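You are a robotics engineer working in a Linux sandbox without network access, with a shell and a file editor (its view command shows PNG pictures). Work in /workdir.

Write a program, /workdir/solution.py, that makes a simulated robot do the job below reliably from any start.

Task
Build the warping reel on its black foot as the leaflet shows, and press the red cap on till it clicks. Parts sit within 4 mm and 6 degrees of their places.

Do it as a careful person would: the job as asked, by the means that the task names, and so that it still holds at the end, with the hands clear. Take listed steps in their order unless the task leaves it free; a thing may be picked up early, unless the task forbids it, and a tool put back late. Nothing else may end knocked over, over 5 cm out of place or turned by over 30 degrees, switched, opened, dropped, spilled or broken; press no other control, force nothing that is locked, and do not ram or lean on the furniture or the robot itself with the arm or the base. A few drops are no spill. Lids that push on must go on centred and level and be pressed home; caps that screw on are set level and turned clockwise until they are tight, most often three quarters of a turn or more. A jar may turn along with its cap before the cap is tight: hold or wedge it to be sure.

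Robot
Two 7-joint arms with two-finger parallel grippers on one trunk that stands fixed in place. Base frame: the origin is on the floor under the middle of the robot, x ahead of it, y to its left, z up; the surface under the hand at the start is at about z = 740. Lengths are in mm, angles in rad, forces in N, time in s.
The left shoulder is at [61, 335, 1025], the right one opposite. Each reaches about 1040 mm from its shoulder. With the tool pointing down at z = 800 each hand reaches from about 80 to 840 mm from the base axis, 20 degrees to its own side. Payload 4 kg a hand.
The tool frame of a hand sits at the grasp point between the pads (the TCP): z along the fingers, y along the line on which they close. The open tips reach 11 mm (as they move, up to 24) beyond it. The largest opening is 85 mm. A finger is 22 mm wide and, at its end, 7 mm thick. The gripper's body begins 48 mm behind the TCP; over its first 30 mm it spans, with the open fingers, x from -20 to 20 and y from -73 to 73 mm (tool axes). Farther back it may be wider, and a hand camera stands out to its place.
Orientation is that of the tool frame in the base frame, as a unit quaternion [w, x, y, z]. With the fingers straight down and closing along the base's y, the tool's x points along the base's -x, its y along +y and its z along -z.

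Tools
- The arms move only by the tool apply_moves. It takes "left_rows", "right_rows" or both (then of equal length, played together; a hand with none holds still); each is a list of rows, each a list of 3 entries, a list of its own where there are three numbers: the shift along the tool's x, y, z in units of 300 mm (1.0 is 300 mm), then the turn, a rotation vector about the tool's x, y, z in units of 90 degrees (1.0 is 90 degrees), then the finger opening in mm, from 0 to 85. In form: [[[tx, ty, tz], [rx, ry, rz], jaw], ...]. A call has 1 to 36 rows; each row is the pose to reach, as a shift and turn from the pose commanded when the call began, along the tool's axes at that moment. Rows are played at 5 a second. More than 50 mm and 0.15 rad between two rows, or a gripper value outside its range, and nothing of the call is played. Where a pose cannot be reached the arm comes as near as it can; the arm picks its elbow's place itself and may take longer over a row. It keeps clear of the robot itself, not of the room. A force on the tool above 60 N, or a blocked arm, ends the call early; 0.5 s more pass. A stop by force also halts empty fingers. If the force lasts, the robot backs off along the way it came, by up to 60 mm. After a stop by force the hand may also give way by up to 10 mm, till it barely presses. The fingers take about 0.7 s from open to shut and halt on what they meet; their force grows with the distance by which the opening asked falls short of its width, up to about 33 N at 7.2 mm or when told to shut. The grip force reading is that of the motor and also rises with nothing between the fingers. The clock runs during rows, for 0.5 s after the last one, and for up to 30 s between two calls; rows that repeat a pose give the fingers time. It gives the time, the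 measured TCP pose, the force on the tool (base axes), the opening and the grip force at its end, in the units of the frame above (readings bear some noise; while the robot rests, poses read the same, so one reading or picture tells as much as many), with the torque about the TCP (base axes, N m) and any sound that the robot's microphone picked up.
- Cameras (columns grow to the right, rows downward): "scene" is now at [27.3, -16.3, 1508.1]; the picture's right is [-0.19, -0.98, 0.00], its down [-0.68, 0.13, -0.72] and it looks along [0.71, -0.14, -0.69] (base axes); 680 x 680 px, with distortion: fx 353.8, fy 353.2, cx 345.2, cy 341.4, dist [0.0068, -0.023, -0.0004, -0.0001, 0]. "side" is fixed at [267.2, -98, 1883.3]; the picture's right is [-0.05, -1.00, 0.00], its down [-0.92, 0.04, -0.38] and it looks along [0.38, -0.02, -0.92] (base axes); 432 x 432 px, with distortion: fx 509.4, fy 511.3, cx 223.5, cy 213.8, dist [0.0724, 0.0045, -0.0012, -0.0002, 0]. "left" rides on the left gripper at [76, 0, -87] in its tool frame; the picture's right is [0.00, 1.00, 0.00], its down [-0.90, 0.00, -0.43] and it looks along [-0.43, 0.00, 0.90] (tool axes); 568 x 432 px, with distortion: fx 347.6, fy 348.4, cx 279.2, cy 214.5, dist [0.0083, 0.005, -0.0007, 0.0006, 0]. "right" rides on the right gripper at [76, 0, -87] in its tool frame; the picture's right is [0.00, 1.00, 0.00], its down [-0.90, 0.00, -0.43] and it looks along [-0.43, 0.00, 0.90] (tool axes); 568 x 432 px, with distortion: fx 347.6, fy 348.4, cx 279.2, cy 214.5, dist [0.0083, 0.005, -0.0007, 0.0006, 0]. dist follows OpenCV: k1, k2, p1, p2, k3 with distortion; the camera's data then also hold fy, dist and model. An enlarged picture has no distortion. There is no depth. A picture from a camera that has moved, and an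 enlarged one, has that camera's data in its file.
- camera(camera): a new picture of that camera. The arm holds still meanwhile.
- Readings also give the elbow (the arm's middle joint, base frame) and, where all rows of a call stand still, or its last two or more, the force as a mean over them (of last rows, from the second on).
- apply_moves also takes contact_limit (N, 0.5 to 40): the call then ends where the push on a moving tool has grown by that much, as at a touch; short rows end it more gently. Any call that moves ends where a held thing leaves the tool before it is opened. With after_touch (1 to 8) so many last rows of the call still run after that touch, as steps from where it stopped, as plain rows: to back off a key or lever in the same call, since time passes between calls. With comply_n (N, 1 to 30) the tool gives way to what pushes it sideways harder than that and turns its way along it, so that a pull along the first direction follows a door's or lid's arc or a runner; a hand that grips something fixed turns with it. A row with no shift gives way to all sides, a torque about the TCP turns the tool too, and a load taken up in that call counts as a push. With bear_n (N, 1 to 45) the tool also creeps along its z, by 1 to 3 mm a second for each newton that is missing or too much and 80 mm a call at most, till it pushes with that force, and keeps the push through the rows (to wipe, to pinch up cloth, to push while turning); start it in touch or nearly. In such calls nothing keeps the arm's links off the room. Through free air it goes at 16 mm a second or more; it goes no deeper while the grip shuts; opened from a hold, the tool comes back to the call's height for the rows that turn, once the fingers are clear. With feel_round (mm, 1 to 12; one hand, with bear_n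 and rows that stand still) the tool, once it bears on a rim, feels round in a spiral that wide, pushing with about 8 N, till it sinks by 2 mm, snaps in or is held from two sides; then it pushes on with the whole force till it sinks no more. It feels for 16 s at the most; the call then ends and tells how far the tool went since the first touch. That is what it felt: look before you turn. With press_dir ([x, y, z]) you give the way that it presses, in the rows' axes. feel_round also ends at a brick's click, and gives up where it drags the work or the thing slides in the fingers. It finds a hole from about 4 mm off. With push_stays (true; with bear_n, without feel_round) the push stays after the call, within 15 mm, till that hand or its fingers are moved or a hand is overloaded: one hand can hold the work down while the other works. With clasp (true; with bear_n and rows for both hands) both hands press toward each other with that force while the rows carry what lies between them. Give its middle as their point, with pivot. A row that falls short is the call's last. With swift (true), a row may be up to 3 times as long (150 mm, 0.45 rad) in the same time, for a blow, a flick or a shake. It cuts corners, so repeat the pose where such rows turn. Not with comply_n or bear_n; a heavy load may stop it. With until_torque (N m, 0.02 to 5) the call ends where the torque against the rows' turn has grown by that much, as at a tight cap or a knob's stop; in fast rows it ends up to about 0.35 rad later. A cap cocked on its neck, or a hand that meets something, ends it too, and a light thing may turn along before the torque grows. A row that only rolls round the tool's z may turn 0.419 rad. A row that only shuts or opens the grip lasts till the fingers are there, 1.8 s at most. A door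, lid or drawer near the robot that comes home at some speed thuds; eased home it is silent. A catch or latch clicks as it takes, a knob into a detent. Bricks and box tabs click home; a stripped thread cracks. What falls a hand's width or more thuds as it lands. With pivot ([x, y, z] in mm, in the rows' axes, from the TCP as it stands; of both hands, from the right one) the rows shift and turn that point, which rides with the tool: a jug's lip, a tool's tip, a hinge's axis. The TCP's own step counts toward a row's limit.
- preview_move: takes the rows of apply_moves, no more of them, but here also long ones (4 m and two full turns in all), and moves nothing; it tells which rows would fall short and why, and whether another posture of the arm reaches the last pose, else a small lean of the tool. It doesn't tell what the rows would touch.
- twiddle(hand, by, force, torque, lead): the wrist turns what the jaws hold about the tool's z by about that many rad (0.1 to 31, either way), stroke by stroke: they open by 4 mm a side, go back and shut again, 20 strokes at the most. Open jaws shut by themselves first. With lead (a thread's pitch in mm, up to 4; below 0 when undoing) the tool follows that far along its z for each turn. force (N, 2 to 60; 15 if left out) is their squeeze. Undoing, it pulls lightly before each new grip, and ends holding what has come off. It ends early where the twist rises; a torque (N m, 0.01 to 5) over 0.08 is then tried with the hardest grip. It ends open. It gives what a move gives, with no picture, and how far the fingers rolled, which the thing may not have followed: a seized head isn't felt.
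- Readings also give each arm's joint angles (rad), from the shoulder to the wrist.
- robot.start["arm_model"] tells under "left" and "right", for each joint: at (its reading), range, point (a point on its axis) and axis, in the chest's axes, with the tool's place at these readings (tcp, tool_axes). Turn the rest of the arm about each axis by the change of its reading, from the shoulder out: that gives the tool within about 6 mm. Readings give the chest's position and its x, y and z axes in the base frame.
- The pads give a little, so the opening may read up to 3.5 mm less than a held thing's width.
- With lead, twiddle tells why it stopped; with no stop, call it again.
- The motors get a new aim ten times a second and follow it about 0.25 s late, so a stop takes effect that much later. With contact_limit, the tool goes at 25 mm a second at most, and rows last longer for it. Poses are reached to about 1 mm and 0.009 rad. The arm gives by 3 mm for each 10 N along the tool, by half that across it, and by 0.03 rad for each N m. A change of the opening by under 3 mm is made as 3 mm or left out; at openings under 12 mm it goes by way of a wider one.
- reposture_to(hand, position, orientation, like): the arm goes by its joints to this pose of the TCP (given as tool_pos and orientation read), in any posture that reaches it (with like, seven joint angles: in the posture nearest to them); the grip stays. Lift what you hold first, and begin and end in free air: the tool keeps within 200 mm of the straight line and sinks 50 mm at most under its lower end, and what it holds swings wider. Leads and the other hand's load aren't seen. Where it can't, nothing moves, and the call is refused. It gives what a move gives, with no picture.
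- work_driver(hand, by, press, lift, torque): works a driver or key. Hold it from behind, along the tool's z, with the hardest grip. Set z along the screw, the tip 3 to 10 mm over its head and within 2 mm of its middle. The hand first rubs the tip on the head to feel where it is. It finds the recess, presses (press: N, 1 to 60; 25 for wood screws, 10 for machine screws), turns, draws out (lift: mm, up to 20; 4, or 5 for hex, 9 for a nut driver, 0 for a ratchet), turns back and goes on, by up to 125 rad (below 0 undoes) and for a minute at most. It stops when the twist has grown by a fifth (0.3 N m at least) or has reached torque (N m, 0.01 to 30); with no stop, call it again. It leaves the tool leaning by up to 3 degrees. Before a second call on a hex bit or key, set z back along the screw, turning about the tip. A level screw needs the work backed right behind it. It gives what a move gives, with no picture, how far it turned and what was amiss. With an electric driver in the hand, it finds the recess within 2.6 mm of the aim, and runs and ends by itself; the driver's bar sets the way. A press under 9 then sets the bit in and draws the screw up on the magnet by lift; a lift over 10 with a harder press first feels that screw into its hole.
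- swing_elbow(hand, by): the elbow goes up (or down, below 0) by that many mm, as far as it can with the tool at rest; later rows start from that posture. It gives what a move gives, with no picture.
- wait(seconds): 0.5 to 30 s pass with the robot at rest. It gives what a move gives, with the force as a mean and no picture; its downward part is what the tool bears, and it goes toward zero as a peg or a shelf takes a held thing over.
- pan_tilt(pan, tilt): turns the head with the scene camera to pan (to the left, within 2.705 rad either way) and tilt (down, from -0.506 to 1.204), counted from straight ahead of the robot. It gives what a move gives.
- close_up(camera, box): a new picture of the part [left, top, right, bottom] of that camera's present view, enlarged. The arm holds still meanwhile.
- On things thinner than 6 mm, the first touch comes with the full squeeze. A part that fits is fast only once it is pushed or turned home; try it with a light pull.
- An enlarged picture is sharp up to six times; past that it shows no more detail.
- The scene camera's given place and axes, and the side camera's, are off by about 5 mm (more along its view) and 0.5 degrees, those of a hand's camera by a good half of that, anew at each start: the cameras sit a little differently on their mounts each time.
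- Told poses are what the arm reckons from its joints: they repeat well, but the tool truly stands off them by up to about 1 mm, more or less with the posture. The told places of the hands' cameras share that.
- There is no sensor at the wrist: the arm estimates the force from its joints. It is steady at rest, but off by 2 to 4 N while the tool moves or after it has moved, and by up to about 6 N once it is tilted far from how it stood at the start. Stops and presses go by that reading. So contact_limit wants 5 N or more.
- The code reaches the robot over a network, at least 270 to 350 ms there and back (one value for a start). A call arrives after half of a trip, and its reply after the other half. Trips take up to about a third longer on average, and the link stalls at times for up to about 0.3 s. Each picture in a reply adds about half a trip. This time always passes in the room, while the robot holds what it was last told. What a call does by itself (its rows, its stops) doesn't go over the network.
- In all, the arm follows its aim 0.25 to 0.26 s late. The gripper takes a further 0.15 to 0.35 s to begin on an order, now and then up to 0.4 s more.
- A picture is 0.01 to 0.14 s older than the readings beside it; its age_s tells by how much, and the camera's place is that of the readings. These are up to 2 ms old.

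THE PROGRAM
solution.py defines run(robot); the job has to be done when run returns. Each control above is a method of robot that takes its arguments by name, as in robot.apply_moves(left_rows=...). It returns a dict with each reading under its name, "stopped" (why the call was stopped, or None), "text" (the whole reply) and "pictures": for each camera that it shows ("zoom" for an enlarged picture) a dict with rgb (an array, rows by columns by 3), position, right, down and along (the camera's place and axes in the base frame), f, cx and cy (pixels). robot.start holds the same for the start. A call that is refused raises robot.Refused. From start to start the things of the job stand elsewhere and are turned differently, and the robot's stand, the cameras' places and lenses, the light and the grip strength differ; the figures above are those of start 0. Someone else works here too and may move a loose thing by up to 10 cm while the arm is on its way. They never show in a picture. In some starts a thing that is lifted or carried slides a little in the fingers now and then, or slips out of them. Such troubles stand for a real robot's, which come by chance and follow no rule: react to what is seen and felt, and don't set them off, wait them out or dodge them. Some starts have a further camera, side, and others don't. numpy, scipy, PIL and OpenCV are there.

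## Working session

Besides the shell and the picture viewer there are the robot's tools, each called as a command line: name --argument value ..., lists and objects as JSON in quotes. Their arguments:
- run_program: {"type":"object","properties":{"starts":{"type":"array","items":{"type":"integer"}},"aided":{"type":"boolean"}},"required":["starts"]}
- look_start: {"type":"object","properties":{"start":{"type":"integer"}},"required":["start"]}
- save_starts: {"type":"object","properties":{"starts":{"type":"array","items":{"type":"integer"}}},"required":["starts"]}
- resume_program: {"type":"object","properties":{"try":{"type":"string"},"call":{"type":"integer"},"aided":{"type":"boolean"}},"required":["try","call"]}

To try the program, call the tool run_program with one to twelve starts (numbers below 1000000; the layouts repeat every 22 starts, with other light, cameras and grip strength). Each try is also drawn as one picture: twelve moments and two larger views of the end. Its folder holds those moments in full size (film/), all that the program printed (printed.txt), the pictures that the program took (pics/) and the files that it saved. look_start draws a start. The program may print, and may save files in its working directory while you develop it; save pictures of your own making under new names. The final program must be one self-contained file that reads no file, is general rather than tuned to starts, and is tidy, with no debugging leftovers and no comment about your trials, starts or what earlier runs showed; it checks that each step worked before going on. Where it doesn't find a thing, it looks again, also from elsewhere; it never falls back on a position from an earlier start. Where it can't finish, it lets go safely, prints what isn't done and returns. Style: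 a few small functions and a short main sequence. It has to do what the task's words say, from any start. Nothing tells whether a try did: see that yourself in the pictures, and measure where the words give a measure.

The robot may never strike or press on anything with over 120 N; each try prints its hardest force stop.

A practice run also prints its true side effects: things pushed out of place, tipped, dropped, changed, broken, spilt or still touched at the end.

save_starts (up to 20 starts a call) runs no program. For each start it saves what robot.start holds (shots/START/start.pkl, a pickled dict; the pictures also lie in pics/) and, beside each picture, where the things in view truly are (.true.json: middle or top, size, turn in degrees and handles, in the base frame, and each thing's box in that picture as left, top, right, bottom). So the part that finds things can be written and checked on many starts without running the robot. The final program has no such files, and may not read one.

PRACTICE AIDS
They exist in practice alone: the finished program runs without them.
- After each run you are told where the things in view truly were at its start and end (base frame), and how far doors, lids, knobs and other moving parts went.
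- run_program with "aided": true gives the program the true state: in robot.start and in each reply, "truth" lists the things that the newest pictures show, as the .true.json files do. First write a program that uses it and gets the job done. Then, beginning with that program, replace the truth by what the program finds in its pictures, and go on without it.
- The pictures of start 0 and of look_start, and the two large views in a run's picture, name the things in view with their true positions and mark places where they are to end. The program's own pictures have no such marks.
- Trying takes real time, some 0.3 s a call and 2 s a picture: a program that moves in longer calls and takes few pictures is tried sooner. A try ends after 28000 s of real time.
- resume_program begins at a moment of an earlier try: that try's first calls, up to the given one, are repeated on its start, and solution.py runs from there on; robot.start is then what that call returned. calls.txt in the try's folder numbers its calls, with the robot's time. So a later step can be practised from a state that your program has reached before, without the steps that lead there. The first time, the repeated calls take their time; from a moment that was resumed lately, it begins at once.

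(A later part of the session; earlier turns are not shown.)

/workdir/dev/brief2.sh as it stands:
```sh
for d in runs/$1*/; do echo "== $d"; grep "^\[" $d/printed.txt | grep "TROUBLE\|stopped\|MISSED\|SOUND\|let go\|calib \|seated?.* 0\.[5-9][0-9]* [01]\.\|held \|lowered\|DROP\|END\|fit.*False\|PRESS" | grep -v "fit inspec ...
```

run_program --starts '[8,9,10,11,12,13]'

```text
start 8: the program ran to its end; ended at 753 s after 330 calls; force stops 0; side effects: none; picture: runs/023_start8/film.png
truly, at the start (base frame, mm): reel foot middle [688.0, 30.0, 841.0], turned -12.0 degrees; cross arm middle [657.0, 250.0, 755.0], turned 1.0 degrees; cross arm middle [656.0, 306.0, 755.0], turned 1.0 degrees; cross arm middle [655.0, 362.0, 755.0], turned 1.0 degrees; cross arm middle [654.0, 418.0, 755.0], turned 1.0 degrees; reel stave middle [677.0, -211.0, 824.0], turned -79.0 degrees; reel stave middle [689.0, -270.0, 824.0], turned -79.0 degrees; reel stave middle [734.0, -200.0, 824.0], turned -79.0 degrees; reel stave middle [746.0, -259.0, 824.0], turned -79.0 degrees; white bearing ring middle [622.0, -214.0, 750.0], turned -172.0 degrees; red end cap middle [536.0, -241.0, 749.0], turned -90.0 degrees; arm board middle [656.0, 334.0, 743.0], turned -89.0 degrees; blue towel middle [590.0, 616.0, 766.0], its own corners [[534.0, 530.0, 749.0], [567.0, 585.0, 741.0], [625.0, 700.0, 741.0], [530.0, 580.0, 754.0]], 16% lying open
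truly, at the end (base frame, mm): reel foot middle [688.0, 30.0, 841.0], turned -12.0 degrees; cross arm middle [688.0, 31.0, 783.0], turned -49.0 degrees; cross arm middle [688.0, 31.0, 783.0], turned 40.0 degrees; cross arm middle [688.0, 30.0, 921.0], turned -49.0 degrees; cross arm middle [688.0, 30.0, 921.0], turned 39.0 degrees; reel stave middle [613.0, 118.0, 852.0], turned -58.0 degrees; reel stave middle [600.0, -43.0, 852.0], turned -63.0 degrees; reel stave middle [763.0, -57.0, 852.0], turned -86.0 degrees; reel stave middle [777.0, 104.0, 852.0], turned -62.0 degrees; white bearing ring middle [689.0, 30.0, 770.0], turned -172.0 degrees; red end cap middle [688.0, 30.0, 941.0], turned -89.0 degrees; blue towel middle [590.0, 616.0, 766.0], its own corners [[534.0, 530.0, 749.0], [567.0, 585.0, 741.0], [625.0, 700.0, 741.0], [530.0, 580.0, 754.0]], 16% lying open; arm board middle [656.0, 334.0, 743.0], turned -89.0 degrees
 lean [0.1, -0.3] DOWN moved [-0.1 -0.   1.1] [ 0.1 -0.1 -0. ] 0.89
[629s #276]    fit follow_foot foot [689.3, 29.7, 740.0] yaw 0.0 lean [0.0, -0.0] True 0.69
[629s #276]    fit measure_seat x [689.1, 29.6, 740.0] yaw -0.0 lean [0.0, -0.0] True 0.66
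[629s #276] seat [689.1  29.6 921. ] at [630.8, 18.8, 987.6] head 40 tilt 35 [1.133, 0.911, 0.895, 1.03, -0.093, 1.213, -1.239]
[639s #282] over: off [-0.1  0.  38.3]
[649s #284]    PRESS {'contact_limit': 16} [646.4  -4.7 949.4] [648.6  -3.9 952.8] [-1.6, 0.9, 0.3] None
[657s #285]    PRESS {'contact_limit': 16} [646.4  -4.7 941.1] [648.6  -3.9 944.8] [-1.8, 0.7, 0.5] None
[659s #286]    MISSED left [ 4.3  1.1 -3.2] [-0.1  0.2 -0.3] [1.11, 1.014, 0.876, 0.974, -0.127, 1.175, -1.262] at [645.9, -4.7, 934.2] head 39 tilt 35 4
[659s #286] lowered: True off [ 0.1 -0.5  0.1] [-0.2, -0.1, 3.8]
[662s #289]    seated? cross arm [688.6, 29.3, 921.7] yaw 39.1 lean [-0.1, -0.0] DOWN 0.87 1.0
[665s #290] SAVED 9 built
[683s #297]    fit inspect rack [672.8, -243.7, 740.0] yaw 10.7 lean [-0.0, 0.0] True 0.83
[683s #297] scan 2 cap sure
[683s #297]       cap [535.4, -240.8, 749.7] yaw -0.0 lean [-1.1, 0.3] True 0.83
[683s #297]    CPU scan 1.6
[683s #297] TAKE cap [535.4, -240.8, 749.7] yaw -0.0 lean [-1.1, 0.3] at [529.5, -243.9, 768.3] head 30 tilt 21
[687s #299]    fit take cap [535.2, -240.7, 750.0] yaw -0.0 lean [-0.5, 0.2] True 0.82
[701s #307] took right 21.6 at [529.3, -243.7, 813.7] head 30 tilt 20 [0.161, 0.565, 0.096, 2.082, -0.867, 0.251, 1.255]
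[714s #312] held cap [672.9, 17.5, 965.5] yaw -0.4 lean [0.5, -0.8] moved [ 0.3  0.4 -0.3] [ 0.7  0.6 -0. ] 0.71
[714s #312]    fit follow_foot foot [687.6, 30.5, 740.0] yaw -0.0 lean [-0.0, 0.0] True 0.75
[714s #312]    fit measure_seat x [687.3, 30.5, 740.0] yaw 0.0 lean [0.0, 0.0] True 0.83
[714s #312] seat [687.3  30.5 941. ] at [667.2, 14.1, 984.2] head 29 tilt 20 [0.874, 0.827, 0.845, 1.052, -0.716, 1.152, 0.384]
[728s #321] over: off [-0.   0.4 18.2]
[731s #322]    MISSED right [ 3.8  2.9 -3.6] [-0.1  0.2  0. ] [0.864, 0.883, 0.824, 1.009, -0.71, 1.119, 0.365] at [678.3, 29.0, 956.7] head 30 tilt 20 10
[731s #322] lowered: True off [0.3 0.5 1.8] [0.5, 0.4, 4.1]
[731s #323]    SOUND 'heard' snap ['heard: snap']
[733s #323]    PRESS {'bear_n': 14} [681.7  27.8 961.4] [681.5  27.5 960.1] [-3.4, -0.7, 13.1] None
[735s #324]    PRESS {'bear_n': 2} [681.5  27.5 960.1] [681.7  27.6 960.1] [-0.1, 0.9, 2.1] None
[741s #327] SAVED 10 built
[752s #330] END wall 1118 cpu 71

start 9: the program ran to its end; ended at 726 s after 312 calls; force stops 0; side effects: none; picture: runs/023_start9/film.png
truly, at the start (base frame, mm): reel foot middle [673.0, 16.0, 841.0], turned -165.0 degrees; cross arm middle [544.0, 247.0, 755.0], turned -11.0 degrees; cross arm middle [655.0, 305.0, 755.0], turned -2.0 degrees; cross arm middle [658.0, 361.0, 755.0], turned -2.0 degrees; cross arm middle [660.0, 417.0, 755.0], turned -2.0 degrees; reel stave middle [672.0, -184.0, 824.0], turned -86.0 degrees; reel stave middle [677.0, -244.0, 824.0], turned -86.0 degrees; reel stave middle [730.0, -180.0, 824.0], turned -86.0 degrees; reel stave middle [735.0, -240.0, 824.0], turned -86.0 degrees; white bearing ring middle [563.0, -199.0, 750.0], turned -53.0 degrees; red end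 cap middle [567.0, -307.0, 753.0], turned -38.0 degrees; arm board middle [656.0, 333.0, 743.0], turned -92.0 degrees; stave rack middle [665.0, -215.0, 752.0], turned -86.0 degrees; blue towel middle [590.0, 616.0, 766.0], its own corners [[534.0, 530.0, 749.0], [567.0, 585.0, 741.0], [625.0, 700.0, 741.0], [530.0, 580.0, 754.0]], 16% lying open
truly, at the end (base frame, mm): reel foot middle [673.0, 16.0, 841.0], turned -165.0 degrees; cross arm middle [673.0, 16.0, 783.0], turned -54.0 degrees; cross arm middle [673.0, 16.0, 783.0], turned 36.0 degrees; cross arm middle [673.0, 16.0, 921.0], turned -54.0 degrees; cross arm middle [673.0, 16.0, 921.0], turned 35.0 degrees; reel stave middle [741.0, -77.0, 852.0], turned -87.0 degrees; reel stave middle [766.0, 83.0, 852.0], turned -64.0 degrees; reel stave middle [605.0, 109.0, 852.0], turned -61.0 degrees; reel stave middle [579.0, -51.0, 852.0], turned -75.0 degrees; white bearing ring middle [674.0, 16.0, 770.0], turned -82.0 degrees; red end cap middle [673.0, 16.0, 941.0], turned 47.0 degrees; blue towel middle [590.0, 616.0, 766.0], its own corners [[534.0, 530.0, 749.0], [567.0, 585.0, 741.0], [625.0, 700.0, 741.0], [530.0, 580.0, 754.0]], 16% lying open; arm board middle [656.0, 333.0, 743.0], turned -92.0 degrees
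9, 740.0] yaw 0.0 lean [-0.0, -0.0] True 0.75
[600s #263]    fit measure_seat x [674.5, 16.1, 740.0] yaw -0.0 lean [0.0, 0.0] True 0.7
[600s #263] seat [674.5  16.1 921. ] at [651.3, -39.7, 979.8] head 36 tilt 35 [0.99, 0.965, 0.539, 0.771, 0.164, 1.319, -1.344]
[611s #270] over: off [ 0.1 -0.2 38.4]
[622s #272]    PRESS {'contact_limit': 16} [629.1 -14.4 956. ] [631.2 -14.3 953.1] [0.4, -1.7, -0.5] None
[629s #273]    PRESS {'contact_limit': 16} [629.1 -14.4 947.9] [630.7 -14.  945. ] [0.6, -1.0, -0.2] None
[631s #274] lowered: True off [-0.3 -0.  -0.6] [-0.5, -1.4, 0.1]
[634s #277]    seated? cross arm [674.3, 16.3, 920.6] yaw 35.4 lean [0.4, -0.0] DOWN 0.87 1.0
[637s #278] SAVED 9 built
[653s #284]    fit inspect rack [662.7, -215.5, 740.0] yaw 4.0 lean [-0.0, 0.0] True 0.81
[653s #284] scan 2 cap sure
[653s #284]       cap [563.4, -306.9, 754.4] yaw -120.3 lean [-9.6, -28.7] True 0.83
[653s #284]    CPU scan 1.6
[653s #284] TAKE cap [563.4, -306.9, 754.4] yaw -120.3 lean [-9.6, -28.7] at [557.3, -310.7, 772.8] head -68 tilt 21
[674s #287]    CPU travel 2.7
[674s #287]    travel right [-0.1, -0.11, -0.11, -0.78, -0.81, -0.08, -0.1, -0.13, -0.14, -0.14, -1.12, -1.31, -0.09, -0.08, -0.04, -0.06, -0.07, -0.51, 1.48] now 1.57 [-0.23, 0.614, -0.194, 1.984, -0.363, 0.258, -0.759]
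[674s #288]    fit take cap [564.7, -305.3, 754.6] yaw -120.1 lean [-9.5, -28.9] True 0.8
[686s #295] took right 22.0 at [558.9, -309.1, 818.2] head -68 tilt 21 [-0.229, 0.609, -0.195, 1.983, -0.372, 0.269, -0.749]
[698s #299] held cap [655.5, 6.2, 965.1] yaw -30.2 lean [-0.6, 0.9] moved [-0.5  0.2 -0.5] [-0.7 -0.6  0. ] 0.65
[698s #299]    fit follow_foot foot [670.5, 16.1, 740.0] yaw 0.0 lean [-0.0, -0.0] True 0.75
[698s #299]    fit measure_seat x [670.3, 16.2, 740.0] yaw -0.0 lean [-0.0, 0.0] True 0.82
[698s #299] seat [670.3  16.2 941. ] at [650.6, 3.6, 984.3] head 24 tilt 20 [0.412, 0.709, -0.246, 1.11, 0.253, 1.005, -0.243]
[708s #305] over: off [ 0.1 -0.6 18.2]
[711s #306]    MISSED right [ 3.1  2.  -3.9] [-0.3  0.4 -0.1] [0.41, 0.766, -0.246, 1.073, 0.246, 0.977, -0.23] at [663.2, 14.8, 957.2] head 25 tilt 20 10
[711s #306] lowered: True off [0.1 0.4 1.8] [-1.7, -0.7, 6.4]
[711s #307]    SOUND 'heard' snap ['heard: snap']
[713s #307]    PRESS {'bear_n': 14} [665.5  13.6 961.9] [665.2  12.9 960.8] [-3.9, -3.9, 12.9] None
[715s #308]    PRESS {'bear_n': 2} [665.2  12.9 960.8] [665.4  12.9 960.9] [0.0, -2.5, 2.2] None
[720s #311] SAVED 10 built
[725s #312] END wall 1102 cpu 67

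start 10: the program ran to its end; ended at 1348 s after 451 calls; force stops 0; side effects: none; picture: runs/023_start10/film.png
truly, at the start (base frame, mm): 
truly, at the end (base frame, mm): reel foot middle [599.0, -146.0, 841.0], turned 160.0 degrees; cross arm middle [599.0, -146.0, 783.0], turned -84.0 degrees; cross arm middle [599.0, -146.0, 783.0], turned 6.0 degrees; cross arm middle [598.0, -146.0, 907.0], turned -84.0 degrees; cross arm middle [622.0, 215.0, 755.0], turned -6.0 degrees; reel stave middle [587.0, -32.0, 851.0], turned -44.0 degrees; reel stave middle [638.0, -466.0, 824.0], turned -80.0 degrees; reel stave middle [713.0, -133.0, 852.0], turned -48.0 degrees; reel stave middle [485.0, -156.0, 852.0], turned -2.0 degrees; white bearing ring middle [599.0, -145.0, 770.0], turned -64.0 degrees; red end cap middle [601.0, -465.0, 755.0], turned -105.0 degrees; arm board middle [614.0, 131.0, 743.0], turned -96.0 degrees; blue towel middle [540.0, 416.0, 766.0], its own corners [[484.0, 330.0, 749.0], [517.0, 385.0, 741.0], [575.0, 500.0, 741.0], [480.0, 380.0, 754.0]], 16% lying open
aw -84.4 lean [0.3, -5.9] 0.56 1.0
[1259s #426] scan 2 cross arm sure
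[1259s #426]       cross arm [623.3, 214.6, 755.0] yaw -6.2 lean [-0.0, -0.0] DOWN False 0.0
[1259s #426]    CPU scan 10.5
[1278s #427]    travel left [0.21, 0.5] now 1.66 [-0.881, 0.106, -0.291, 1.84, 0.012, 0.942, 0.072]
[1284s #431]    fit inspect rack [622.1, -436.9, 740.0] yaw 9.8 lean [-0.0, 0.0] True 0.84
[1284s #431]    seated? cross arm [598.1, -145.7, 921.0] yaw -83.4 lean [0.0, 0.0] 0.0 0.0
[1284s #431] scan 2 cross arm sure
[1284s #431]       cross arm [623.3, 214.6, 755.0] yaw -6.2 lean [-0.0, -0.0] DOWN False 0.0
[1290s #435]    fit inspect rack [621.8, -438.4, 740.0] yaw 10.2 lean [0.0, -0.0] True 0.83
[1290s #435]    seated? cross arm [598.1, -145.7, 921.0] yaw -83.4 lean [0.0, 0.0] 0.0 0.0
[1290s #435] scan 2 cross arm sure
[1290s #435]       cross arm [623.3, 214.6, 755.0] yaw -6.2 lean [-0.0, -0.0] DOWN False 0.0
[1302s #440]    fit inspect rack [621.8, -438.4, 740.0] yaw 10.2 lean [0.0, -0.0] False 0.0
[1302s #440]    seated? cross arm [597.4, -150.0, 799.7] yaw -94.8 lean [0.1, -0.1] 0.23 1.0
[1302s #440] scan 2 cross arm sure
[1302s #440]       cross arm [621.4, 212.2, 752.9] yaw -5.8 lean [5.8, 84.2] True 0.65
[1302s #440]    CPU scan 7.9
[1315s #444]    fit inspect rack [621.8, -438.4, 740.0] yaw 10.2 lean [0.0, -0.0] False 0.0
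[1315s #444]    seated? cross arm [598.9, -144.7, 801.2] yaw -83.7 lean [0.2, 1.1] 0.29 0.97
[1315s #444] scan 2 cross arm sure
[1315s #444]       cross arm [622.2, 216.2, 754.9] yaw -5.7 lean [0.0, 1.5] DOWN True 0.88
[1315s #444]    CPU scan 3.2
[1326s #448]    fit inspect rack [621.8, -438.4, 740.0] yaw 10.2 lean [0.0, -0.0] False 0.0
[1326s #448]    seated? cross arm [598.1, -145.7, 921.0] yaw -83.4 lean [0.0, 0.0] 0.0 0.0
[1326s #448] scan 2 cross arm sure
[1326s #448]       cross arm [622.2, 216.2, 754.9] yaw -5.7 lean [0.0, 1.5] DOWN True 0.5
[1326s #448]       cross arm [622.0, 237.6, 775.6] yaw -5.9 lean [-5.9, -82.4] True 0.76
[1326s #448]    CPU scan 4.6
[1326s #448]    CPU plan 1.8
[1326s #448]    CPU plan 1.8
[1326s #448] TAKE cross arm [622.0, 237.6, 775.6] yaw -5.9 lean [-5.9, -82.4] at [540.8, 247.0, 787.3] head -6 tilt 55
[1348s #451]    fit take cross arm [622.0, 237.6, 775.6] yaw -5.9 lean [-5.9, -82.4] False 0.43
[1348s #451] TROUBLE the cross arm is not where it was
[1348s #451] took right 30.8 at [542.5, 246.8, 829.7] head -6 tilt 55 [1.072, 1.246, -0.382, 0.908, 1.443, 1.29, -1.916]
[1348s #451] END wall 2093 cpu 362

start 11: the program ran to its end; ended at 801 s after 324 calls; force stops 0; side effects: none; picture: runs/023_start11/film.png
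truly, at the start (base frame, mm): reel foot middle [661.0, 52.0, 841.0], turned 31.0 degrees; cross arm middle [653.0, 235.0, 755.0], turned 8.0 degrees; cross arm middle [710.0, 312.0, 755.0], turned 0.0 degrees; cross arm middle [710.0, 368.0, 755.0], turned 0.0 degrees; cross arm middle [710.0, 424.0, 755.0], turned 0.0 degrees; reel stave middle [710.0, -180.0, 824.0], turned -90.0 degrees; reel stave middle [710.0, -240.0, 824.0], turned -90.0 degrees; reel stave middle [768.0, -180.0, 824.0], turned -90.0 degrees; reel stave middle [768.0, -240.0, 824.0], turned -90.0 degrees; white bearing ring middle [588.0, -169.0, 749.0], turned -56.0 degrees; red end cap middle [666.0, -300.0, 752.0], turned -178.0 degrees; stave rack middle [700.0, -210.0, 752.0], turned -90.0 degrees; arm board middle [710.0, 340.0, 743.0], turned -90.0 degrees
truly, at the end (base frame, mm): reel foot middle [661.0, 52.0, 841.0], turned 31.0 degrees; cross arm middle [662.0, 52.0, 783.0], turned -69.0 degrees; cross arm middle [662.0, 52.0, 783.0], turned 21.0 degrees; cross arm middle [662.0, 52.0, 921.0], turned -69.0 degrees; cross arm middle [661.0, 52.0, 921.0], turned 21.0 degrees; reel stave middle [703.0, -55.0, 852.0], turned -75.0 degrees; reel stave middle [554.0, 11.0, 852.0], turned -60.0 degrees; reel stave middle [621.0, 159.0, 852.0], turned -76.0 degrees; reel stave middle [769.0, 93.0, 852.0], turned -79.0 degrees; white bearing ring middle [661.0, 53.0, 770.0], turned -10.0 degrees; red end cap middle [661.0, 52.0, 941.0], turned -117.0 degrees; blue towel middle [640.0, 617.0, 766.0], its own corners [[584.0, 530.0, 749.0], [617.0, 585.0, 741.0], [675.0, 700.0, 741.0], [580.0, 580.0, 754.0]], 16% lying open
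 [-0.0, 0.5] DOWN at [656.4, 425.5, 773.4] head 0 tilt 35
[668s #267]    fit take cross arm [709.2, 425.6, 755.2] yaw 0.0 lean [-0.0, 0.5] DOWN True 0.91
[680s #274] took left 26.0 at [656.2, 426.0, 818.5] head -0 tilt 35 [-0.363, 0.721, -0.199, 1.909, 0.127, -0.077, 0.129]
[688s #277] held cross arm [652.3, 82.2, 964.6] yaw 21.3 lean [-0.0, -0.1] DOWN moved [ 0.6  0.8 -0.5] [ 0.  -0.1 -0.1] 0.9
[688s #277]    fit follow_foot foot [660.9, 52.9, 740.0] yaw -0.0 lean [-0.0, -0.0] True 0.72
[688s #277]    fit measure_seat x [661.1, 53.2, 740.0] yaw 0.0 lean [0.0, -0.0] True 0.68
[688s #277] seat [661.1  53.2 921. ] at [602.5, 62.1, 983.3] head 21 tilt 35 [1.389, 0.86, 1.302, 1.522, -0.534, 0.85, -0.543]
[698s #283] over: off [-0.1  0.  38.1]
[709s #285]    PRESS {'contact_limit': 16} [610.   33.4 952.1] [611.5  33.2 952.9] [-1.0, 1.8, -1.7] None
[717s #286]    PRESS {'contact_limit': 16} [610.   33.4 943.7] [610.8  33.  944. ] [0.4, 3.2, -0.8] None
[718s #287] lowered: True off [-0.1  0.1  0.3] [-0.6, 2.6, 3.0]
[722s #290]    seated? cross arm [661.3, 52.9, 921.5] yaw 20.9 lean [0.7, 0.1] DOWN 0.86 1.0
[724s #291] SAVED 9 built
[741s #297]    fit inspect rack [701.6, -210.1, 740.0] yaw 0.0 lean [-0.0, -0.0] True 0.75
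[741s #297] scan 2 cap sure
[741s #297]       cap [667.7, -301.0, 751.6] yaw -0.3 lean [-0.4, -18.4] True 0.85
[741s #297] TAKE cap [667.7, -301.0, 751.6] yaw -0.3 lean [-0.4, -18.4] at [662.2, -303.7, 770.2] head -33 tilt 19
[746s #299]    fit take cap [667.4, -300.3, 752.1] yaw -0.6 lean [-0.5, -18.4] True 0.81
[759s #306] took right 21.6 at [662.0, -303.5, 815.6] head -33 tilt 19 [0.08, 0.754, 0.175, 1.618, -0.531, 0.525, -0.14]
[770s #310] held cap [641.4, 42.7, 964.8] yaw 60.0 lean [0.6, 0.1] moved [ 0.2 -0.6  0.4] [ 0.2  0.4 -0.1] 0.76
[770s #310]    fit follow_foot foot [662.7, 52.2, 740.0] yaw -0.0 lean [0.0, -0.0] True 0.83
[770s #310]    fit measure_seat x [662.5, 52.0, 740.0] yaw 0.0 lean [0.0, 0.0] True 0.87
[770s #310] seat [662.5  52.  941. ] at [635.5, 40.1, 983.6] head 29 tilt 20 [0.665, 0.707, 0.175, 1.093, -0.117, 1.005, 0.005]
[780s #316] over: off [-0.  -0.1 17.7]
[783s #317] lowered: True off [0.  0.  1.2] [-1.0, 1.3, 3.2]
[783s #318]    SOUND 'heard' snap ['heard: snap']
[785s #318]    PRESS {'bear_n': 14} [656.3  48.2 959.2] [656.3  49.3 959.9] [-4.0, -1.0, 13.5] None
[787s #319]    PRESS {'bear_n': 2} [656.3  49.3 959.9] [656.4  49.4 959.9] [-0.3, 1.4, 2.0] None
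[792s #322] SAVED 10 built
[800s #324] END wall 1208 cpu 113

start 12: the program ran to its end; ended at 768 s after 313 calls; force stops 0; side effects: none; picture: runs/023_start12/film.png
truly, at the start (base frame, mm): reel foot middle [545.0, -25.0, 841.0], turned 126.0 degrees; cross arm middle [608.0, 156.0, 755.0], turned 1.0 degrees; cross arm middle [607.0, 212.0, 755.0], turned 1.0 degrees; cross arm middle [606.0, 268.0, 755.0], turned 1.0 degrees; cross arm middle [604.0, 324.0, 755.0], turned 1.0 degrees; reel stave middle [603.0, -282.0, 824.0], turned -88.0 degrees; reel stave middle [605.0, -342.0, 824.0], turned -88.0 degrees; reel stave middle [661.0, -279.0, 824.0], turned -88.0 degrees; reel stave middle [663.0, -339.0, 824.0], turned -88.0 degrees; white bearing ring middle [642.0, -400.0, 748.0], turned -129.0 degrees; red end cap middle [635.0, -214.0, 751.0], turned 163.0 degrees; stave rack middle [594.0, -312.0, 752.0], turned -88.0 degrees; arm board middle [606.0, 240.0, 743.0], turned -89.0 degrees; warping reel leaflet middle [855.0, -129.0, 873.0], turned -92.0 degrees
truly, at the end (base frame, mm): reel foot middle [545.0, -25.0, 841.0], turned 126.0 degrees; cross arm middle [545.0, -25.0, 783.0], turned -80.0 degrees; cross arm middle [545.0, -26.0, 783.0], turned 10.0 degrees; cross arm middle [544.0, -25.0, 921.0], turned -81.0 degrees; cross arm middle [545.0, -25.0, 921.0], turned 10.0 degrees; reel stave middle [564.0, -139.0, 852.0], turned -68.0 degrees; reel stave middle [658.0, -5.0, 852.0], turned -58.0 degrees; reel stave middle [526.0, 88.0, 852.0], turned -46.0 degrees; reel stave middle [432.0, -45.0, 852.0], turned -94.0 degrees; white bearing ring middle [545.0, -25.0, 770.0], turned 168.0 degrees;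 red end cap middle [545.0, -25.0, 941.0], turned 88.0 degrees; blue towel middle [540.0, 516.0, 766.0], its own corners [[484.0, 430.0, 749.0], [517.0, 485.0, 741.0], [575.0, 600.0, 741.0], [480.0, 480.0, 754.0]], 16% lying open; stave rack middle [594.0, -312.0, 752.0], turned -88.0 degrees
s #264]    fit measure_seat x [544.0, -24.2, 740.0] yaw -0.0 lean [-0.0, 0.0] True 0.76
[648s #264] seat [544.  -24.2 921. ] at [497.1, -62.6, 985.6] head 10 tilt 20 [0.56, 0.654, -0.602, 1.304, 0.73, 1.225, -1.459]
[658s #270] over: off [ 0.  -0.5 37.9]
[668s #272]    PRESS {'contact_limit': 16} [495.3 -33.1 952.9] [493.4 -33.3 954. ] [-2.8, -0.9, 2.0] None
[676s #273]    PRESS {'contact_limit': 16} [495.3 -33.1 944.4] [493.6 -33.9 945.7] [-5.2, 1.0, 3.1] None
[677s #274] lowered: True off [ 0.1  0.2 -0.7] [-2.4, -1.4, 4.7]
[681s #277]    seated? cross arm [543.9, -24.7, 921.2] yaw 10.2 lean [1.1, 0.0] DOWN 0.85 1.0
[683s #278] SAVED 9 built
[698s #283]    fit inspect rack [595.2, -312.5, 740.0] yaw 2.5 lean [0.0, 0.0] True 0.87
[698s #283] scan 2 cap sure
[698s #283]       cap [634.7, -214.5, 751.5] yaw 79.3 lean [6.1, 83.2] True 0.72
[698s #283]    CPU scan 1.7
[698s #283] TAKE cap [634.7, -214.5, 751.5] yaw 79.3 lean [6.1, 83.2] at [635.6, -206.1, 768.6] head 84 tilt 17
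[704s #285]    fit take cap [635.0, -213.5, 751.6] yaw 79.6 lean [5.9, 83.2] True 0.8
[720s #295] took right 21.7 at [636.1, -205.0, 814.1] head 84 tilt 17 [0.38, 0.974, 0.068, 1.1, 0.227, 1.21, 1.037]
[731s #299] held cap [530.7, -77.6, 965.2] yaw 75.1 lean [0.6, 2.4] moved [1.1 0.9 0.1] [-2.4  0.2  0. ] 0.78
[731s #299]    fit follow_foot foot [545.3, -25.5, 740.0] yaw 0.0 lean [0.0, -0.0] True 0.54
[731s #299]    fit measure_seat x [545.4, -25.0, 740.0] yaw 0.0 lean [0.0, 0.0] True 0.61
[731s #299] seat [545.4 -25.  941. ] at [525.5, -94.2, 974.5] head 75 tilt 70 [-0.857, 1.164, -1.304, 2.0, -0.389, 0.271, 1.777]
[740s #304] over: off [-0.1 -0.2 18.2]
[740s #305]    stopped: stopped in row 7 (right hand): the force on the tool changed by as much as was asked; the commanded pose now l
[742s #305]    held at [545.4 -25.5 950.1] [4.4, 1.6, 1.1]
[742s #306]    stopped: stopped in row 6 (right hand): it sank and bears again, or is held from two sides; the commanded pose is now t
[742s #306]    SOUND 'heard' snap ['heard: snap']
[749s #306]    PRESS {'bear_n': 9, 'feel_round': 2} [540.  -42.5 958.6] [539.6 -43.5 950.2] [3.1, 5.3, 1.1] [-0.4, -0.8, -1.4]
[749s #306] lowered: True off [0.  0.  0.9] [3.1, 5.3, 1.1]
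[751s #307]    PRESS {'bear_n': 14} [539.6 -43.5 950.2] [539.6 -43.6 949.9] [2.9, 3.9, 14.0] [-0.4, -0.8, -1.4]
[753s #308]    PRESS {'bear_n': 2} [539.6 -43.6 949.9] [539.7 -43.5 950. ] [3.2, 5.3, 3.5] [-0.4, -0.8, -1.4]
[758s #311] SAVED 10 built
[768s #313] END wall 1118 cpu 70

start 13: the program ran to its end; ended at 740 s after 302 calls; force stops 0; side effects: none; picture: runs/023_start13/film.png
truly, at the start (base frame, mm): reel foot middle [635.0, -22.0, 841.0], turned 127.0 degrees; cross arm middle [664.0, 153.0, 755.0], turned 9.0 degrees; cross arm middle [655.0, 209.0, 755.0], turned 9.0 degrees; cross arm middle [646.0, 264.0, 755.0], turned 9.0 degrees; cross arm middle [636.0, 319.0, 755.0], turned 9.0 degrees; reel stave middle [660.0, -280.0, 824.0], turned -90.0 degrees; reel stave middle [660.0, -340.0, 824.0], turned -90.0 degrees; reel stave middle [718.0, -280.0, 824.0], turned -90.0 degrees; reel stave middle [718.0, -340.0, 824.0], turned -90.0 degrees; white bearing ring middle [645.0, -402.0, 748.0], turned -62.0 degrees; red end cap middle [533.0, -307.0, 749.0], turned 87.0 degrees; stave rack middle [650.0, -310.0, 752.0], turned -90.0 degrees; arm board middle [650.0, 236.0, 743.0], turned -81.0 degrees
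truly, at the end (base frame, mm): reel foot middle [635.0, -22.0, 841.0], turned 127.0 degrees; cross arm middle [636.0, -22.0, 783.0], turned -75.0 degrees; cross arm middle [635.0, -22.0, 783.0], turned 15.0 degrees; cross arm middle [636.0, -22.0, 921.0], turned -75.0 degrees; cross arm middle [636.0, -22.0, 921.0], turned 15.0 degrees; reel stave middle [665.0, -133.0, 852.0], turned -74.0 degrees; reel stave middle [746.0, 8.0, 852.0], turned -61.0 degrees; reel stave middle [605.0, 89.0, 852.0], turned -61.0 degrees; reel stave middle [524.0, -51.0, 852.0], turned -60.0 degrees; white bearing ring middle [636.0, -22.0, 770.0], turned -78.0 degrees; red end cap middle [635.0, -22.0, 941.0], turned 87.0 degrees; blue towel middle [590.0, 516.0, 766.0], its own corners [[534.0, 430.0, 749.0], [567.0, 485.0, 741.0], [625.0, 600.0, 741.0], [530.0, 480.0, 754.0]], 16% lying open
tilt 35 [0.702, 0.74, 0.78, 2.185, 0.86, -0.344, -1.297]
[633s #259] held cross arm [630.3, 6.6, 964.1] yaw 15.3 lean [-0.3, -0.0] DOWN moved [ 0.6 -0.4 -1.9] [-0.2  0.6  0.4] 0.9
[633s #259]    fit follow_foot foot [635.5, -23.0, 740.0] yaw -0.0 lean [-0.0, 0.0] True 0.76
[633s #259]    fit measure_seat x [635.7, -23.4, 739.9] yaw 0.0 lean [-0.0, 0.0] True 0.73
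[633s #259] seat [635.7 -23.4 921. ] at [579.2, -6.5, 984.1] head 15 tilt 35 [1.075, 0.607, 0.407, 1.442, 0.398, 0.843, -1.262]
[638s #261] over: off [-0.1 -0.2 38. ]
[649s #263]    PRESS {'contact_limit': 16} [581.9 -37.4 953.4] [584.5 -36.5 954.4] [2.1, 0.9, 0.9] None
[656s #264]    PRESS {'contact_limit': 16} [581.9 -37.4 944.7] [584.9 -36.4 944.9] [2.3, 1.8, 2.0] None
[658s #265] lowered: True off [ 0.1  0.2 -0.5] [1.0, 1.0, 2.1]
[662s #268]    seated? cross arm [635.3, -23.3, 922.4] yaw 14.9 lean [0.5, -0.1] DOWN 0.86 1.0
[664s #269] SAVED 9 built
[680s #275]    fit inspect rack [648.5, -310.6, 740.0] yaw 0.1 lean [0.0, -0.0] True 0.81
[680s #275] scan 2 cap sure
[680s #275]       cap [531.6, -306.6, 749.5] yaw 0.0 lean [-0.3, -0.2] True 0.87
[680s #275]    CPU scan 1.6
[680s #275] TAKE cap [531.6, -306.6, 749.5] yaw 0.0 lean [-0.3, -0.2] at [525.8, -309.5, 768.1] head 27 tilt 20
[685s #277]    fit take cap [531.1, -306.9, 749.8] yaw -0.0 lean [-0.2, -0.0] True 0.81
[699s #285] took right 21.6 at [525.0, -310.1, 813.8] head 26 tilt 20 [-0.08, 0.559, 0.0, 2.096, -0.791, 0.257, 1.288]
[708s #288] held cap [615.5, -32.1, 962.9] yaw 0.0 lean [-0.6, 0.1] moved [-0.2  0.5 -0.6] [-0.1 -0.5  0. ] 0.69
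[708s #288]    fit follow_foot foot [634.2, -22.5, 740.0] yaw -0.0 lean [-0.0, 0.0] True 0.83
[708s #288]    fit measure_seat x [633.9, -22.6, 740.0] yaw 0.0 lean [-0.0, 0.0] True 0.88
[708s #288] seat [633.9 -22.6 941. ] at [610.0, -35.5, 982.1] head 26 tilt 20 [0.84, 0.597, 0.593, 1.388, -0.442, 0.918, 0.286]
[718s #294] over: off [-0.4  0.  18.4]
[718s #295]    stopped: stopped in row 10 (right hand): the force on the tool changed by as much as was asked; the commanded pose now 
[721s #295]    held at [634.  -22.8 942.5] [-3.6, 2.7, 1.5]
[721s #295] lowered: True off [ 0.1 -0.2  1.5] [-3.6, 2.7, 1.5]
[721s #296]    SOUND 'heard' snap ['heard: snap']
[724s #296]    PRESS {'bear_n': 14} [628.6 -26.2 961.7] [628.4 -26.3 960.3] [-8.0, 0.7, 12.4] None
[726s #297]    PRESS {'bear_n': 2} [628.4 -26.3 960.3] [628.5 -26.2 960.3] [-3.9, 2.4, 3.0] None
[731s #300] SAVED 10 built
[740s #302] END wall 1099 cpu 67
```

```bash
cd /workdir; ls runs | tail -20; wc -l dev/p*.py; bash dev/brief2.sh 023 | grep "==\|TROUBLE\|slip"
```

```text
011_start1
011_start12
012_start12
013_start12
014_start12
015_start12
016_start2
017_start3
018_start4
019_start4
020_start5
021_start5
022_start6
022_start7
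023_start10
023_start11
023_start12
023_start13
023_start8
023_start9
  290 dev/p1_geom.py
  248 dev/p2_vision.py
  264 dev/p3_find.py
  314 dev/p4_hand.py
  125 dev/p5_grip.py
  234 dev/p6_bench.py
  307 dev/p7_job.py
    8 dev/pic.py
 1790 total
== runs/023_start10/
[557s #226] TROUBLE the cross arm doesn't sit right
[722s #277] TROUBLE there is no cross arm that can be taken
[937s #333] TROUBLE the cross arm is not where it was
[1148s #395] TROUBLE the fingers missed the cross arm
[1348s #451] TROUBLE the cross arm is not where it was
== runs/023_start11/
== runs/023_start12/
== runs/023_start13/
== runs/023_start8/
== runs/023_start9/
```

```bash
cd /workdir; cat dev/p7_job.py
```

```text
# ---------------------------------------------------------------- taking a part

def plan(bench, thing, steps, others):
    """The hand, grip and goal of the first of so many moves that bring a part to its seat; None if there are none."""
    tools = list(grips(thing))
    for goal in bench.resting_places(thing.shape) if steps > 1 else [bench.seat()]:
        for hand in bench.hands_for((thing.at + goal.pose[:3, 3] * (steps > 1)) / (1 + (steps > 1))):
            tool = best_grip(hand, thing, tools, goal, others, bench.balked)[1]
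            if tool is not None:
                if steps == 1 or plan(bench, Thing(thing.shape, goal.pose), steps - 1, others):
                    return hand, tool, goal
                break
    return None


def choose(bench):
    """The loose part to go on next, with its plan; None if it turns out to be on its seat.

    Parts that aren't known are looked for, also from elsewhere.
    """
    def rank(part):
        wrong_way_up = shape is ARM and abs(part.pose[2, 2] - seat.pose[2, 2]) > 0.3
        return part.clearance([bench.foot, *bench.built]) > 25, wrong_way_up, norm((part.at - bench.foot.at)[:2])

    shape, seat, count, hopeless = bench.next_shape(), bench.seat(), len(bench.built), []
    looks = chain([bench.survey], (partial(bench.inspect, np.array([x, bench.foot.at[1] + y, TABLE_Z]), shape, False)
                                   for y in (-250, 0, -500, 250, 500) for x in (780, 560)))
    while len(bench.built) == count:
        parts = [part for part in bench.loose if part.shape is shape and part not in hopeless]
        part = min(parts, key=rank, default=None)
        if (part is None or all(rank(part)[:2])) and bench.missing(shape) and (look := next(looks, None)):
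            look()
        elif part is None:
            raise Trouble(f"there is no {shape.name} that can be taken")
        elif not part.sure:
            in_rack = shape is STAVE and bench.rack and bench.rack.gap(part.corners()) < -5
            bench.inspect(carry(bench.rack.pose, (39, 0, 70)) if in_rack else part.at, shape, True)
            bench.loose = [other for other in bench.loose if other is not part]
        else:
            for steps in (1, 2, 3):
                if move := plan(bench, part, steps, bench.things(but=part)):
                    return part, *move
            hopeless.append(part)
    return None


def take(bench, hand, thing, tool):
    """Looks at the part once more from just over it, then grips and lifts it."""
    shape, others = thing.shape, bench.things(but=thing)
    bench.bring_in(hand)
    bench.balked.append(thing.pose @ tool)
    hand.opening = width_across(shape, tool) + 13
    hover = HOVER + 33 * (thing.corners()[:, 2].max() > (thing.pose @ tool)[2, 3] + 15)
    hand.travel(shift(z=hover) @ thing.pose @ tool, bench.things(), [thing.pose @ tool])
    thing.sure = False
    if not refit(thing, [hand.view(thing.surroundings(16))], others, 5, (2, 2, 0.4, 0.5, 0.5, 2), 0.55):
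        bench.balked.pop()
        raise Trouble(f"the {shape.name} is not where it was")
    target = thing.pose @ tool
    free = hand.move(shift(z=hover) @ target) and hand.feel((14 - hover) * UP, 10)
    if free:
        hand.settle(shift(z=14) @ target, 0.6)
        free = hand.feel(-14 * UP, 7, 12) or hand.pose[2, 3] < target[2, 3] + (5 if shape is ARM else 1.5)
    if not free:
        hand.move(shift(z=30) @ hand.aim)
        raise Trouble(f"something is in the way of the fingers at the {shape.name}")
    hand.set_fingers(0)
    if abs(hand.width - width_across(shape, tool) + 0.75) > 3.25:
        hand.set_fingers(width_across(shape, tool) + 13)
        hand.move(shift(z=HOVER) @ hand.aim)
        raise Trouble(f"the fingers missed the {shape.name}")
    grip = inv(hand.pose) @ thing.pose
    hand.held, hand.grip = thing, shift(y=-carry(grip, nearest_on_axis(shape, tool))[1]) @ grip
    bench.loose.remove(thing)
    bench.balked.clear()
    lift(bench, hand)


def nearest_on_axis(shape, tool):
    """The point of the part's long axis that lies between the pads."""
    return tool[:3, 3] * {ARM: (1, 0, 0), STAVE: (0, 0, 1)}.get(shape, (0, 0, 0))


def lift(bench, hand):
    """Lifts the part as far as nothing is over it, unless it is on the axle."""
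    things = bench.things()
    if norm((hand.held.at - bench.foot.at)[:2]) > 8:
        least = min(hand.clearance(hand.aim, things), 3) - 1.5
        way = next((z - 5 for z in range(10, 50, 5) if hand.clearance(shift(z=z) @ hand.aim, things) < least), 45)
        hand.move(shift(z=way) @ hand.aim, step=15)
    elif not bench.on_axle(hand.held):
        hand.feel((TABLE_Z + AXLE_TOP + 10 - hand.held.lowest()) * UP, 8)


def measure_held(hand, views, others=()):
    """Finds how the part sits in the fingers, where it may have slid. An arm can't roll between the flat pads."""
    shape, pad = hand.held.shape, carry(hand.pose, (0, 0, 12))
    slips = [(0, 0), (-5, 0), (5, 0), (-11, 0), (11, 0), (0, 5), (-5, 5), (5, 5), (0, 11)]
    guesses = [Thing(shape, shift(z=-sunk) @ turn(*angle * hand.pose[:3, 1], about=pad) @ hand.held.pose)
               for angle, sunk in slips]
    slack = (2, 2, 2, 0 if shape is ARM else 3, 3, 2)
    best, score = best_of(guesses, views, others, slack, 6, axes=hand.held.pose[:3, :3])
    if score < 0.45:
        raise Trouble(f"the {shape.name} doesn't show in the fingers")
    hand.held.pose, hand.grip = best.pose, inv(hand.pose) @ best.pose


def let_go(hand):
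    hand.held = None
    hand.set_fingers(round(hand.width) + 12)
    hand.move(hand.aim @ shift(z=-32), step=15)


def put_down(bench, hand, goals):
    """Puts the held part down at the first of these goals that the hand can get to, or leaves it on the axle."""
    part = hand.held
    if bench.on_axle(part):
        return let_go(hand)
    poses = (goal.best(hand, inv(hand.grip), bench.things())[1] for goal in goals)
    pose = next((pose for pose in poses if pose is not None), None)
    if pose is None:
        raise Trouble(f"there is no place to put the {part.shape.name} down")
    hand.travel(shift(z=25) @ pose @ inv(hand.grip), bench.things(), [pose @ inv(hand.grip)], pause=2)
    with suppress(Trouble):
        measure_held(hand, [hand.view(part.surroundings(10))])
    hand.move(shift(z=22) @ pose @ inv(hand.grip))
    hand.settle(shift(z=22) @ pose @ inv(hand.grip), 0.6)
    hand.feel(-24 * UP, 6, 7)
    part.pose, part.sure = shift(*(part.at - pose[:3, 3])[:2]) @ pose, True
    bench.loose.append(part)
    let_go(hand)


# ---------------------------------------------------------------- putting a part on

def stand_by(bench, hand, over, mate):
    """A pose close to the one over the seat, and not yet tried, from which the camera sees what the part goes on."""
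    around = mate + circle(11, 0, count=8)[:, :3]
    for way, swing in product((22, 30, 38, 46, 56, 68, 82), (180, 90, -90, 135, -135)):
        pose = aside(over, swing, way, 6)
        if (not any(solid.hides(around, hand.camera_pose(pose)[:3, 3], 1).any() for solid in hand.solids(pose))
                and hand.reaches(pose) and hand.clearance(pose, bench.things()) > 6
                and all(span(tried, pose) > 20 for tried in bench.balked)):
            bench.balked.append(pose)
            return pose
    raise Trouble(f"there is no place from which to see the seat of the {hand.held.shape.name}")


def measure_seat(bench, hand, views, seat):
    """The seat as the views show it, from the hole or the axle's tip that the part goes on."""
    shape = hand.held.shape
    bench.follow_foot(views[0], [hand.held])
    bench.follow_arms(views, [hand.held])
    now = bench.seat().pose
    if shape is STAVE:
        outward = bearing(now[:3, 3] - bench.foot.at)
        mate, others = Thing(ARM_END, shift(*now[:2, 3], TABLE_Z + LOWER_CROSS) @ turn(z=outward)), []
    else:
        mate, others = Thing(AXLE_TIP, bench.foot.pose), bench.built
    if not refit(mate, views[1:], [hand.held, *others], 6, (1, 1, 2 if shape is STAVE else 0.3, 0, 0, 0), 0.35):
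        raise Trouble(f"the seat of the {shape.name} doesn't show")
    spin = wrapped(bearing(now[:3, 0]) - bearing(seat[:3, 0]), 180) if shape is ARM and bench.parts(ARM) else 0
    return frame((*mate.at[:2], now[2, 3]), (turn(z=spin) @ seat)[:3, :3])


def line_up(bench, hand, goal):
    """Brings the held part exactly over its seat, and gives the seat."""
    part, seat = hand.held, goal.best(hand, inv(hand.grip), bench.things())[1]
    if seat is None:
        raise Trouble(f"the {part.shape.name} can't be brought to its seat with this grip")
    mate = seat[:3, 3] - 60 * UP if part.shape is STAVE else bench.foot.at + (AXLE_TOP - 6) * UP
    over = shift(z=goal.rise) @ seat @ inv(hand.grip)
    hand.travel(stand_by(bench, hand, over, mate), bench.things(), [over, seat @ inv(hand.grip)], pause=2)
    views = [hand.view(), hand.view(np.vstack([ball(mate, 16), ball(part.at, 32 if part.shape is RING else 20)]))]
    measure_held(hand, views)
    seat = measure_seat(bench, hand, views, seat)
    bench.balked.clear()
    over = shift(z=goal.rise) @ seat @ inv(hand.grip)
    if not hand.move(shift(z=6) @ over, over):
        raise Trouble(f"the {part.shape.name} was held up over its seat")
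    hand.settle(over)
    return seat


def line_up_on_axle(bench, hand):
    """Levels a held part that is on the axle already, raises it clear of its seat and turns it; gives the seat."""
    part, views = hand.held, [hand.view(), hand.view(ball(hand.held.at, 32))]
    measure_held(hand, views, bench.fixed())
    bench.follow_arms(views, [part])
    seat = min(bench.seat().variants, key=partial(span, part.pose))
    level = frame((*seat[:2, 3], part.at[2]), seat[:3, :3]) @ turn(z=turn_of(inv(seat) @ part.pose)[2])
    rise = max(seat[2, 3] + 21 - part.at[2], 2)
    for pose in (level, shift(z=rise) @ level, frame(level[:3, 3] + rise * UP, seat[:3, :3])):
        if not hand.feel_to(pose @ inv(hand.grip), 9):
            raise Trouble(f"the {part.shape.name} is stuck on the axle")
    return seat


def lower_to(hand, seat, height, force, speed):
    """Lowers the held part to a height over its seat, feeling round for the hole where it catches on an edge."""
    for catches in range(3):
        way = (seat[:3, 3] - hand.held.at) * (0.7, 0.7, 1) + height * UP
        if way[2] > -2.5 or hand.feel(way, force, speed):
            return True
        left = hand.held.at[2] - seat[2, 3]
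        if left < 5.5 or catches == 2 or (hand.held.shape is ARM and 8 < left < 22):
            break
        if left > 8:
            hand.press(9, feel_round=2 + catches)
            seat[:2, 3] = hand.held.at[:2]
    return left < 5.5


def lower(hand, seat):
    """Lowers the held part onto its seat, wriggling an arm into the other's notch; tells whether it got there."""
    entered, notch_down = hand.held.at[2] - seat[2, 3] - 34, hand.held.shape is ARM and bool(seat[2, 2] < 0)
    stages = [(entered, 7, 10)] if entered > 21 else [(21, 7, 10)] * notch_down
    stages += [(height, 10, 25) for height in np.arange(21, entered, 50)[::-1]]
    if not all(lower_to(hand, seat, *stage) for stage in stages):
        return False
    for height in (13, 5) if notch_down else ():
        hand.wriggle(hand.held.at[2] - seat[2, 3] - height)
    return lower_to(hand, seat, -1.5, 7, 10)


def press_home(hand):
    """Presses the cap on till it clicks; where no click is heard, a light pull tells whether it is fast."""
    for force in (14, 22, 30):
        hand.press(force)
        if hand.heard & {"snap", "click"}:
            break
    hand.press(2)
    return bool(hand.heard & {"snap", "click"}) or not hand.feel(6 * UP, 6, 4)


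def put_on(bench, hand):
    """Puts the held part on its seat, lets go, and checks that it is there: the cap by its click, the rest by sight."""
    shape, count = hand.held.shape, len(bench.built)
    seat = line_up_on_axle(bench, hand) if bench.on_axle(hand.held) else line_up(bench, hand, bench.seat())
    over = hand.aim
    hand.heard.clear()
    if not (lower(hand, seat) and (shape is not CAP or press_home(hand))):
        if not bench.on_axle(hand.held):
            hand.feel((over[2, 3] - hand.aim[2, 3]) * UP, 8)
        raise Trouble(f"the {shape.name} doesn't go home")
    let_go(hand)
    if shape is CAP:
        bench.built.append(Thing(shape, seat))
    else:
        bench.loose += bench.check_seat([hand.view(Thing(shape, seat).surroundings(18))], True, seat)
    if len(bench.built) == count:
        raise Trouble(f"the {shape.name} doesn't sit right")


# ---------------------------------------------------------------- the job

def add_part(bench, failures):
    """Puts the next part on the reel. After a failure it looks round again, or takes the part afresh."""
    shape, hand = bench.next_shape(), next((hand for hand in bench.hands if hand.held), None)
    if hand and failures % 3 == 0:
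        put_down(bench, hand, bench.resting_places(shape))
    if failures and not (hand and hand.held):
        bench.survey()
    for _ in range(4):
        if hand and hand.held:
            return put_on(bench, hand)
        if not (choice := choose(bench)):
            return None
        part, hand, tool, goal = choice
        take(bench, hand, part, tool)
        if not goal.is_seat:
            put_down(bench, hand, chain([goal], bench.resting_places(shape)))
    raise Trouble(f"no good grip on the {shape.name} was found")


def persist(robot, step, tries):
    """Does a step, telling it how often it has failed, till it works; tells whether it did."""
    for failures in range(tries):
        try:
            step(failures)
            return True
        except (Trouble, robot.Refused) as trouble:
            print(trouble)
    return False


def stand_back(bench, hand, failures):
    """Lets go of what the hand still holds, on the table or else on what is under it, and clears the hand away."""
    if hand.held and not failures:
        put_down(bench, hand, bench.resting_places(hand.held.shape))
    if hand.held:
        hand.feel((TABLE_Z - hand.held.lowest()) * UP, 7)
        let_go(hand)
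    if failures:
        hand.move(shift(z=30) @ hand.aim)
    hand.park(bench.things())


def run(robot):
    bench = Bench(robot)
    going = persist(robot, lambda failures: bench.get_ready(), 3)
    while going and bench.next_shape():
        going = persist(robot, partial(add_part, bench), 10)
    for hand in bench.hands:
        persist(robot, partial(stand_back, bench, hand), 3)
    if not going:
        print("Not done:", ", ".join(shape.name for shape in ORDER[len(bench.built):]))
```

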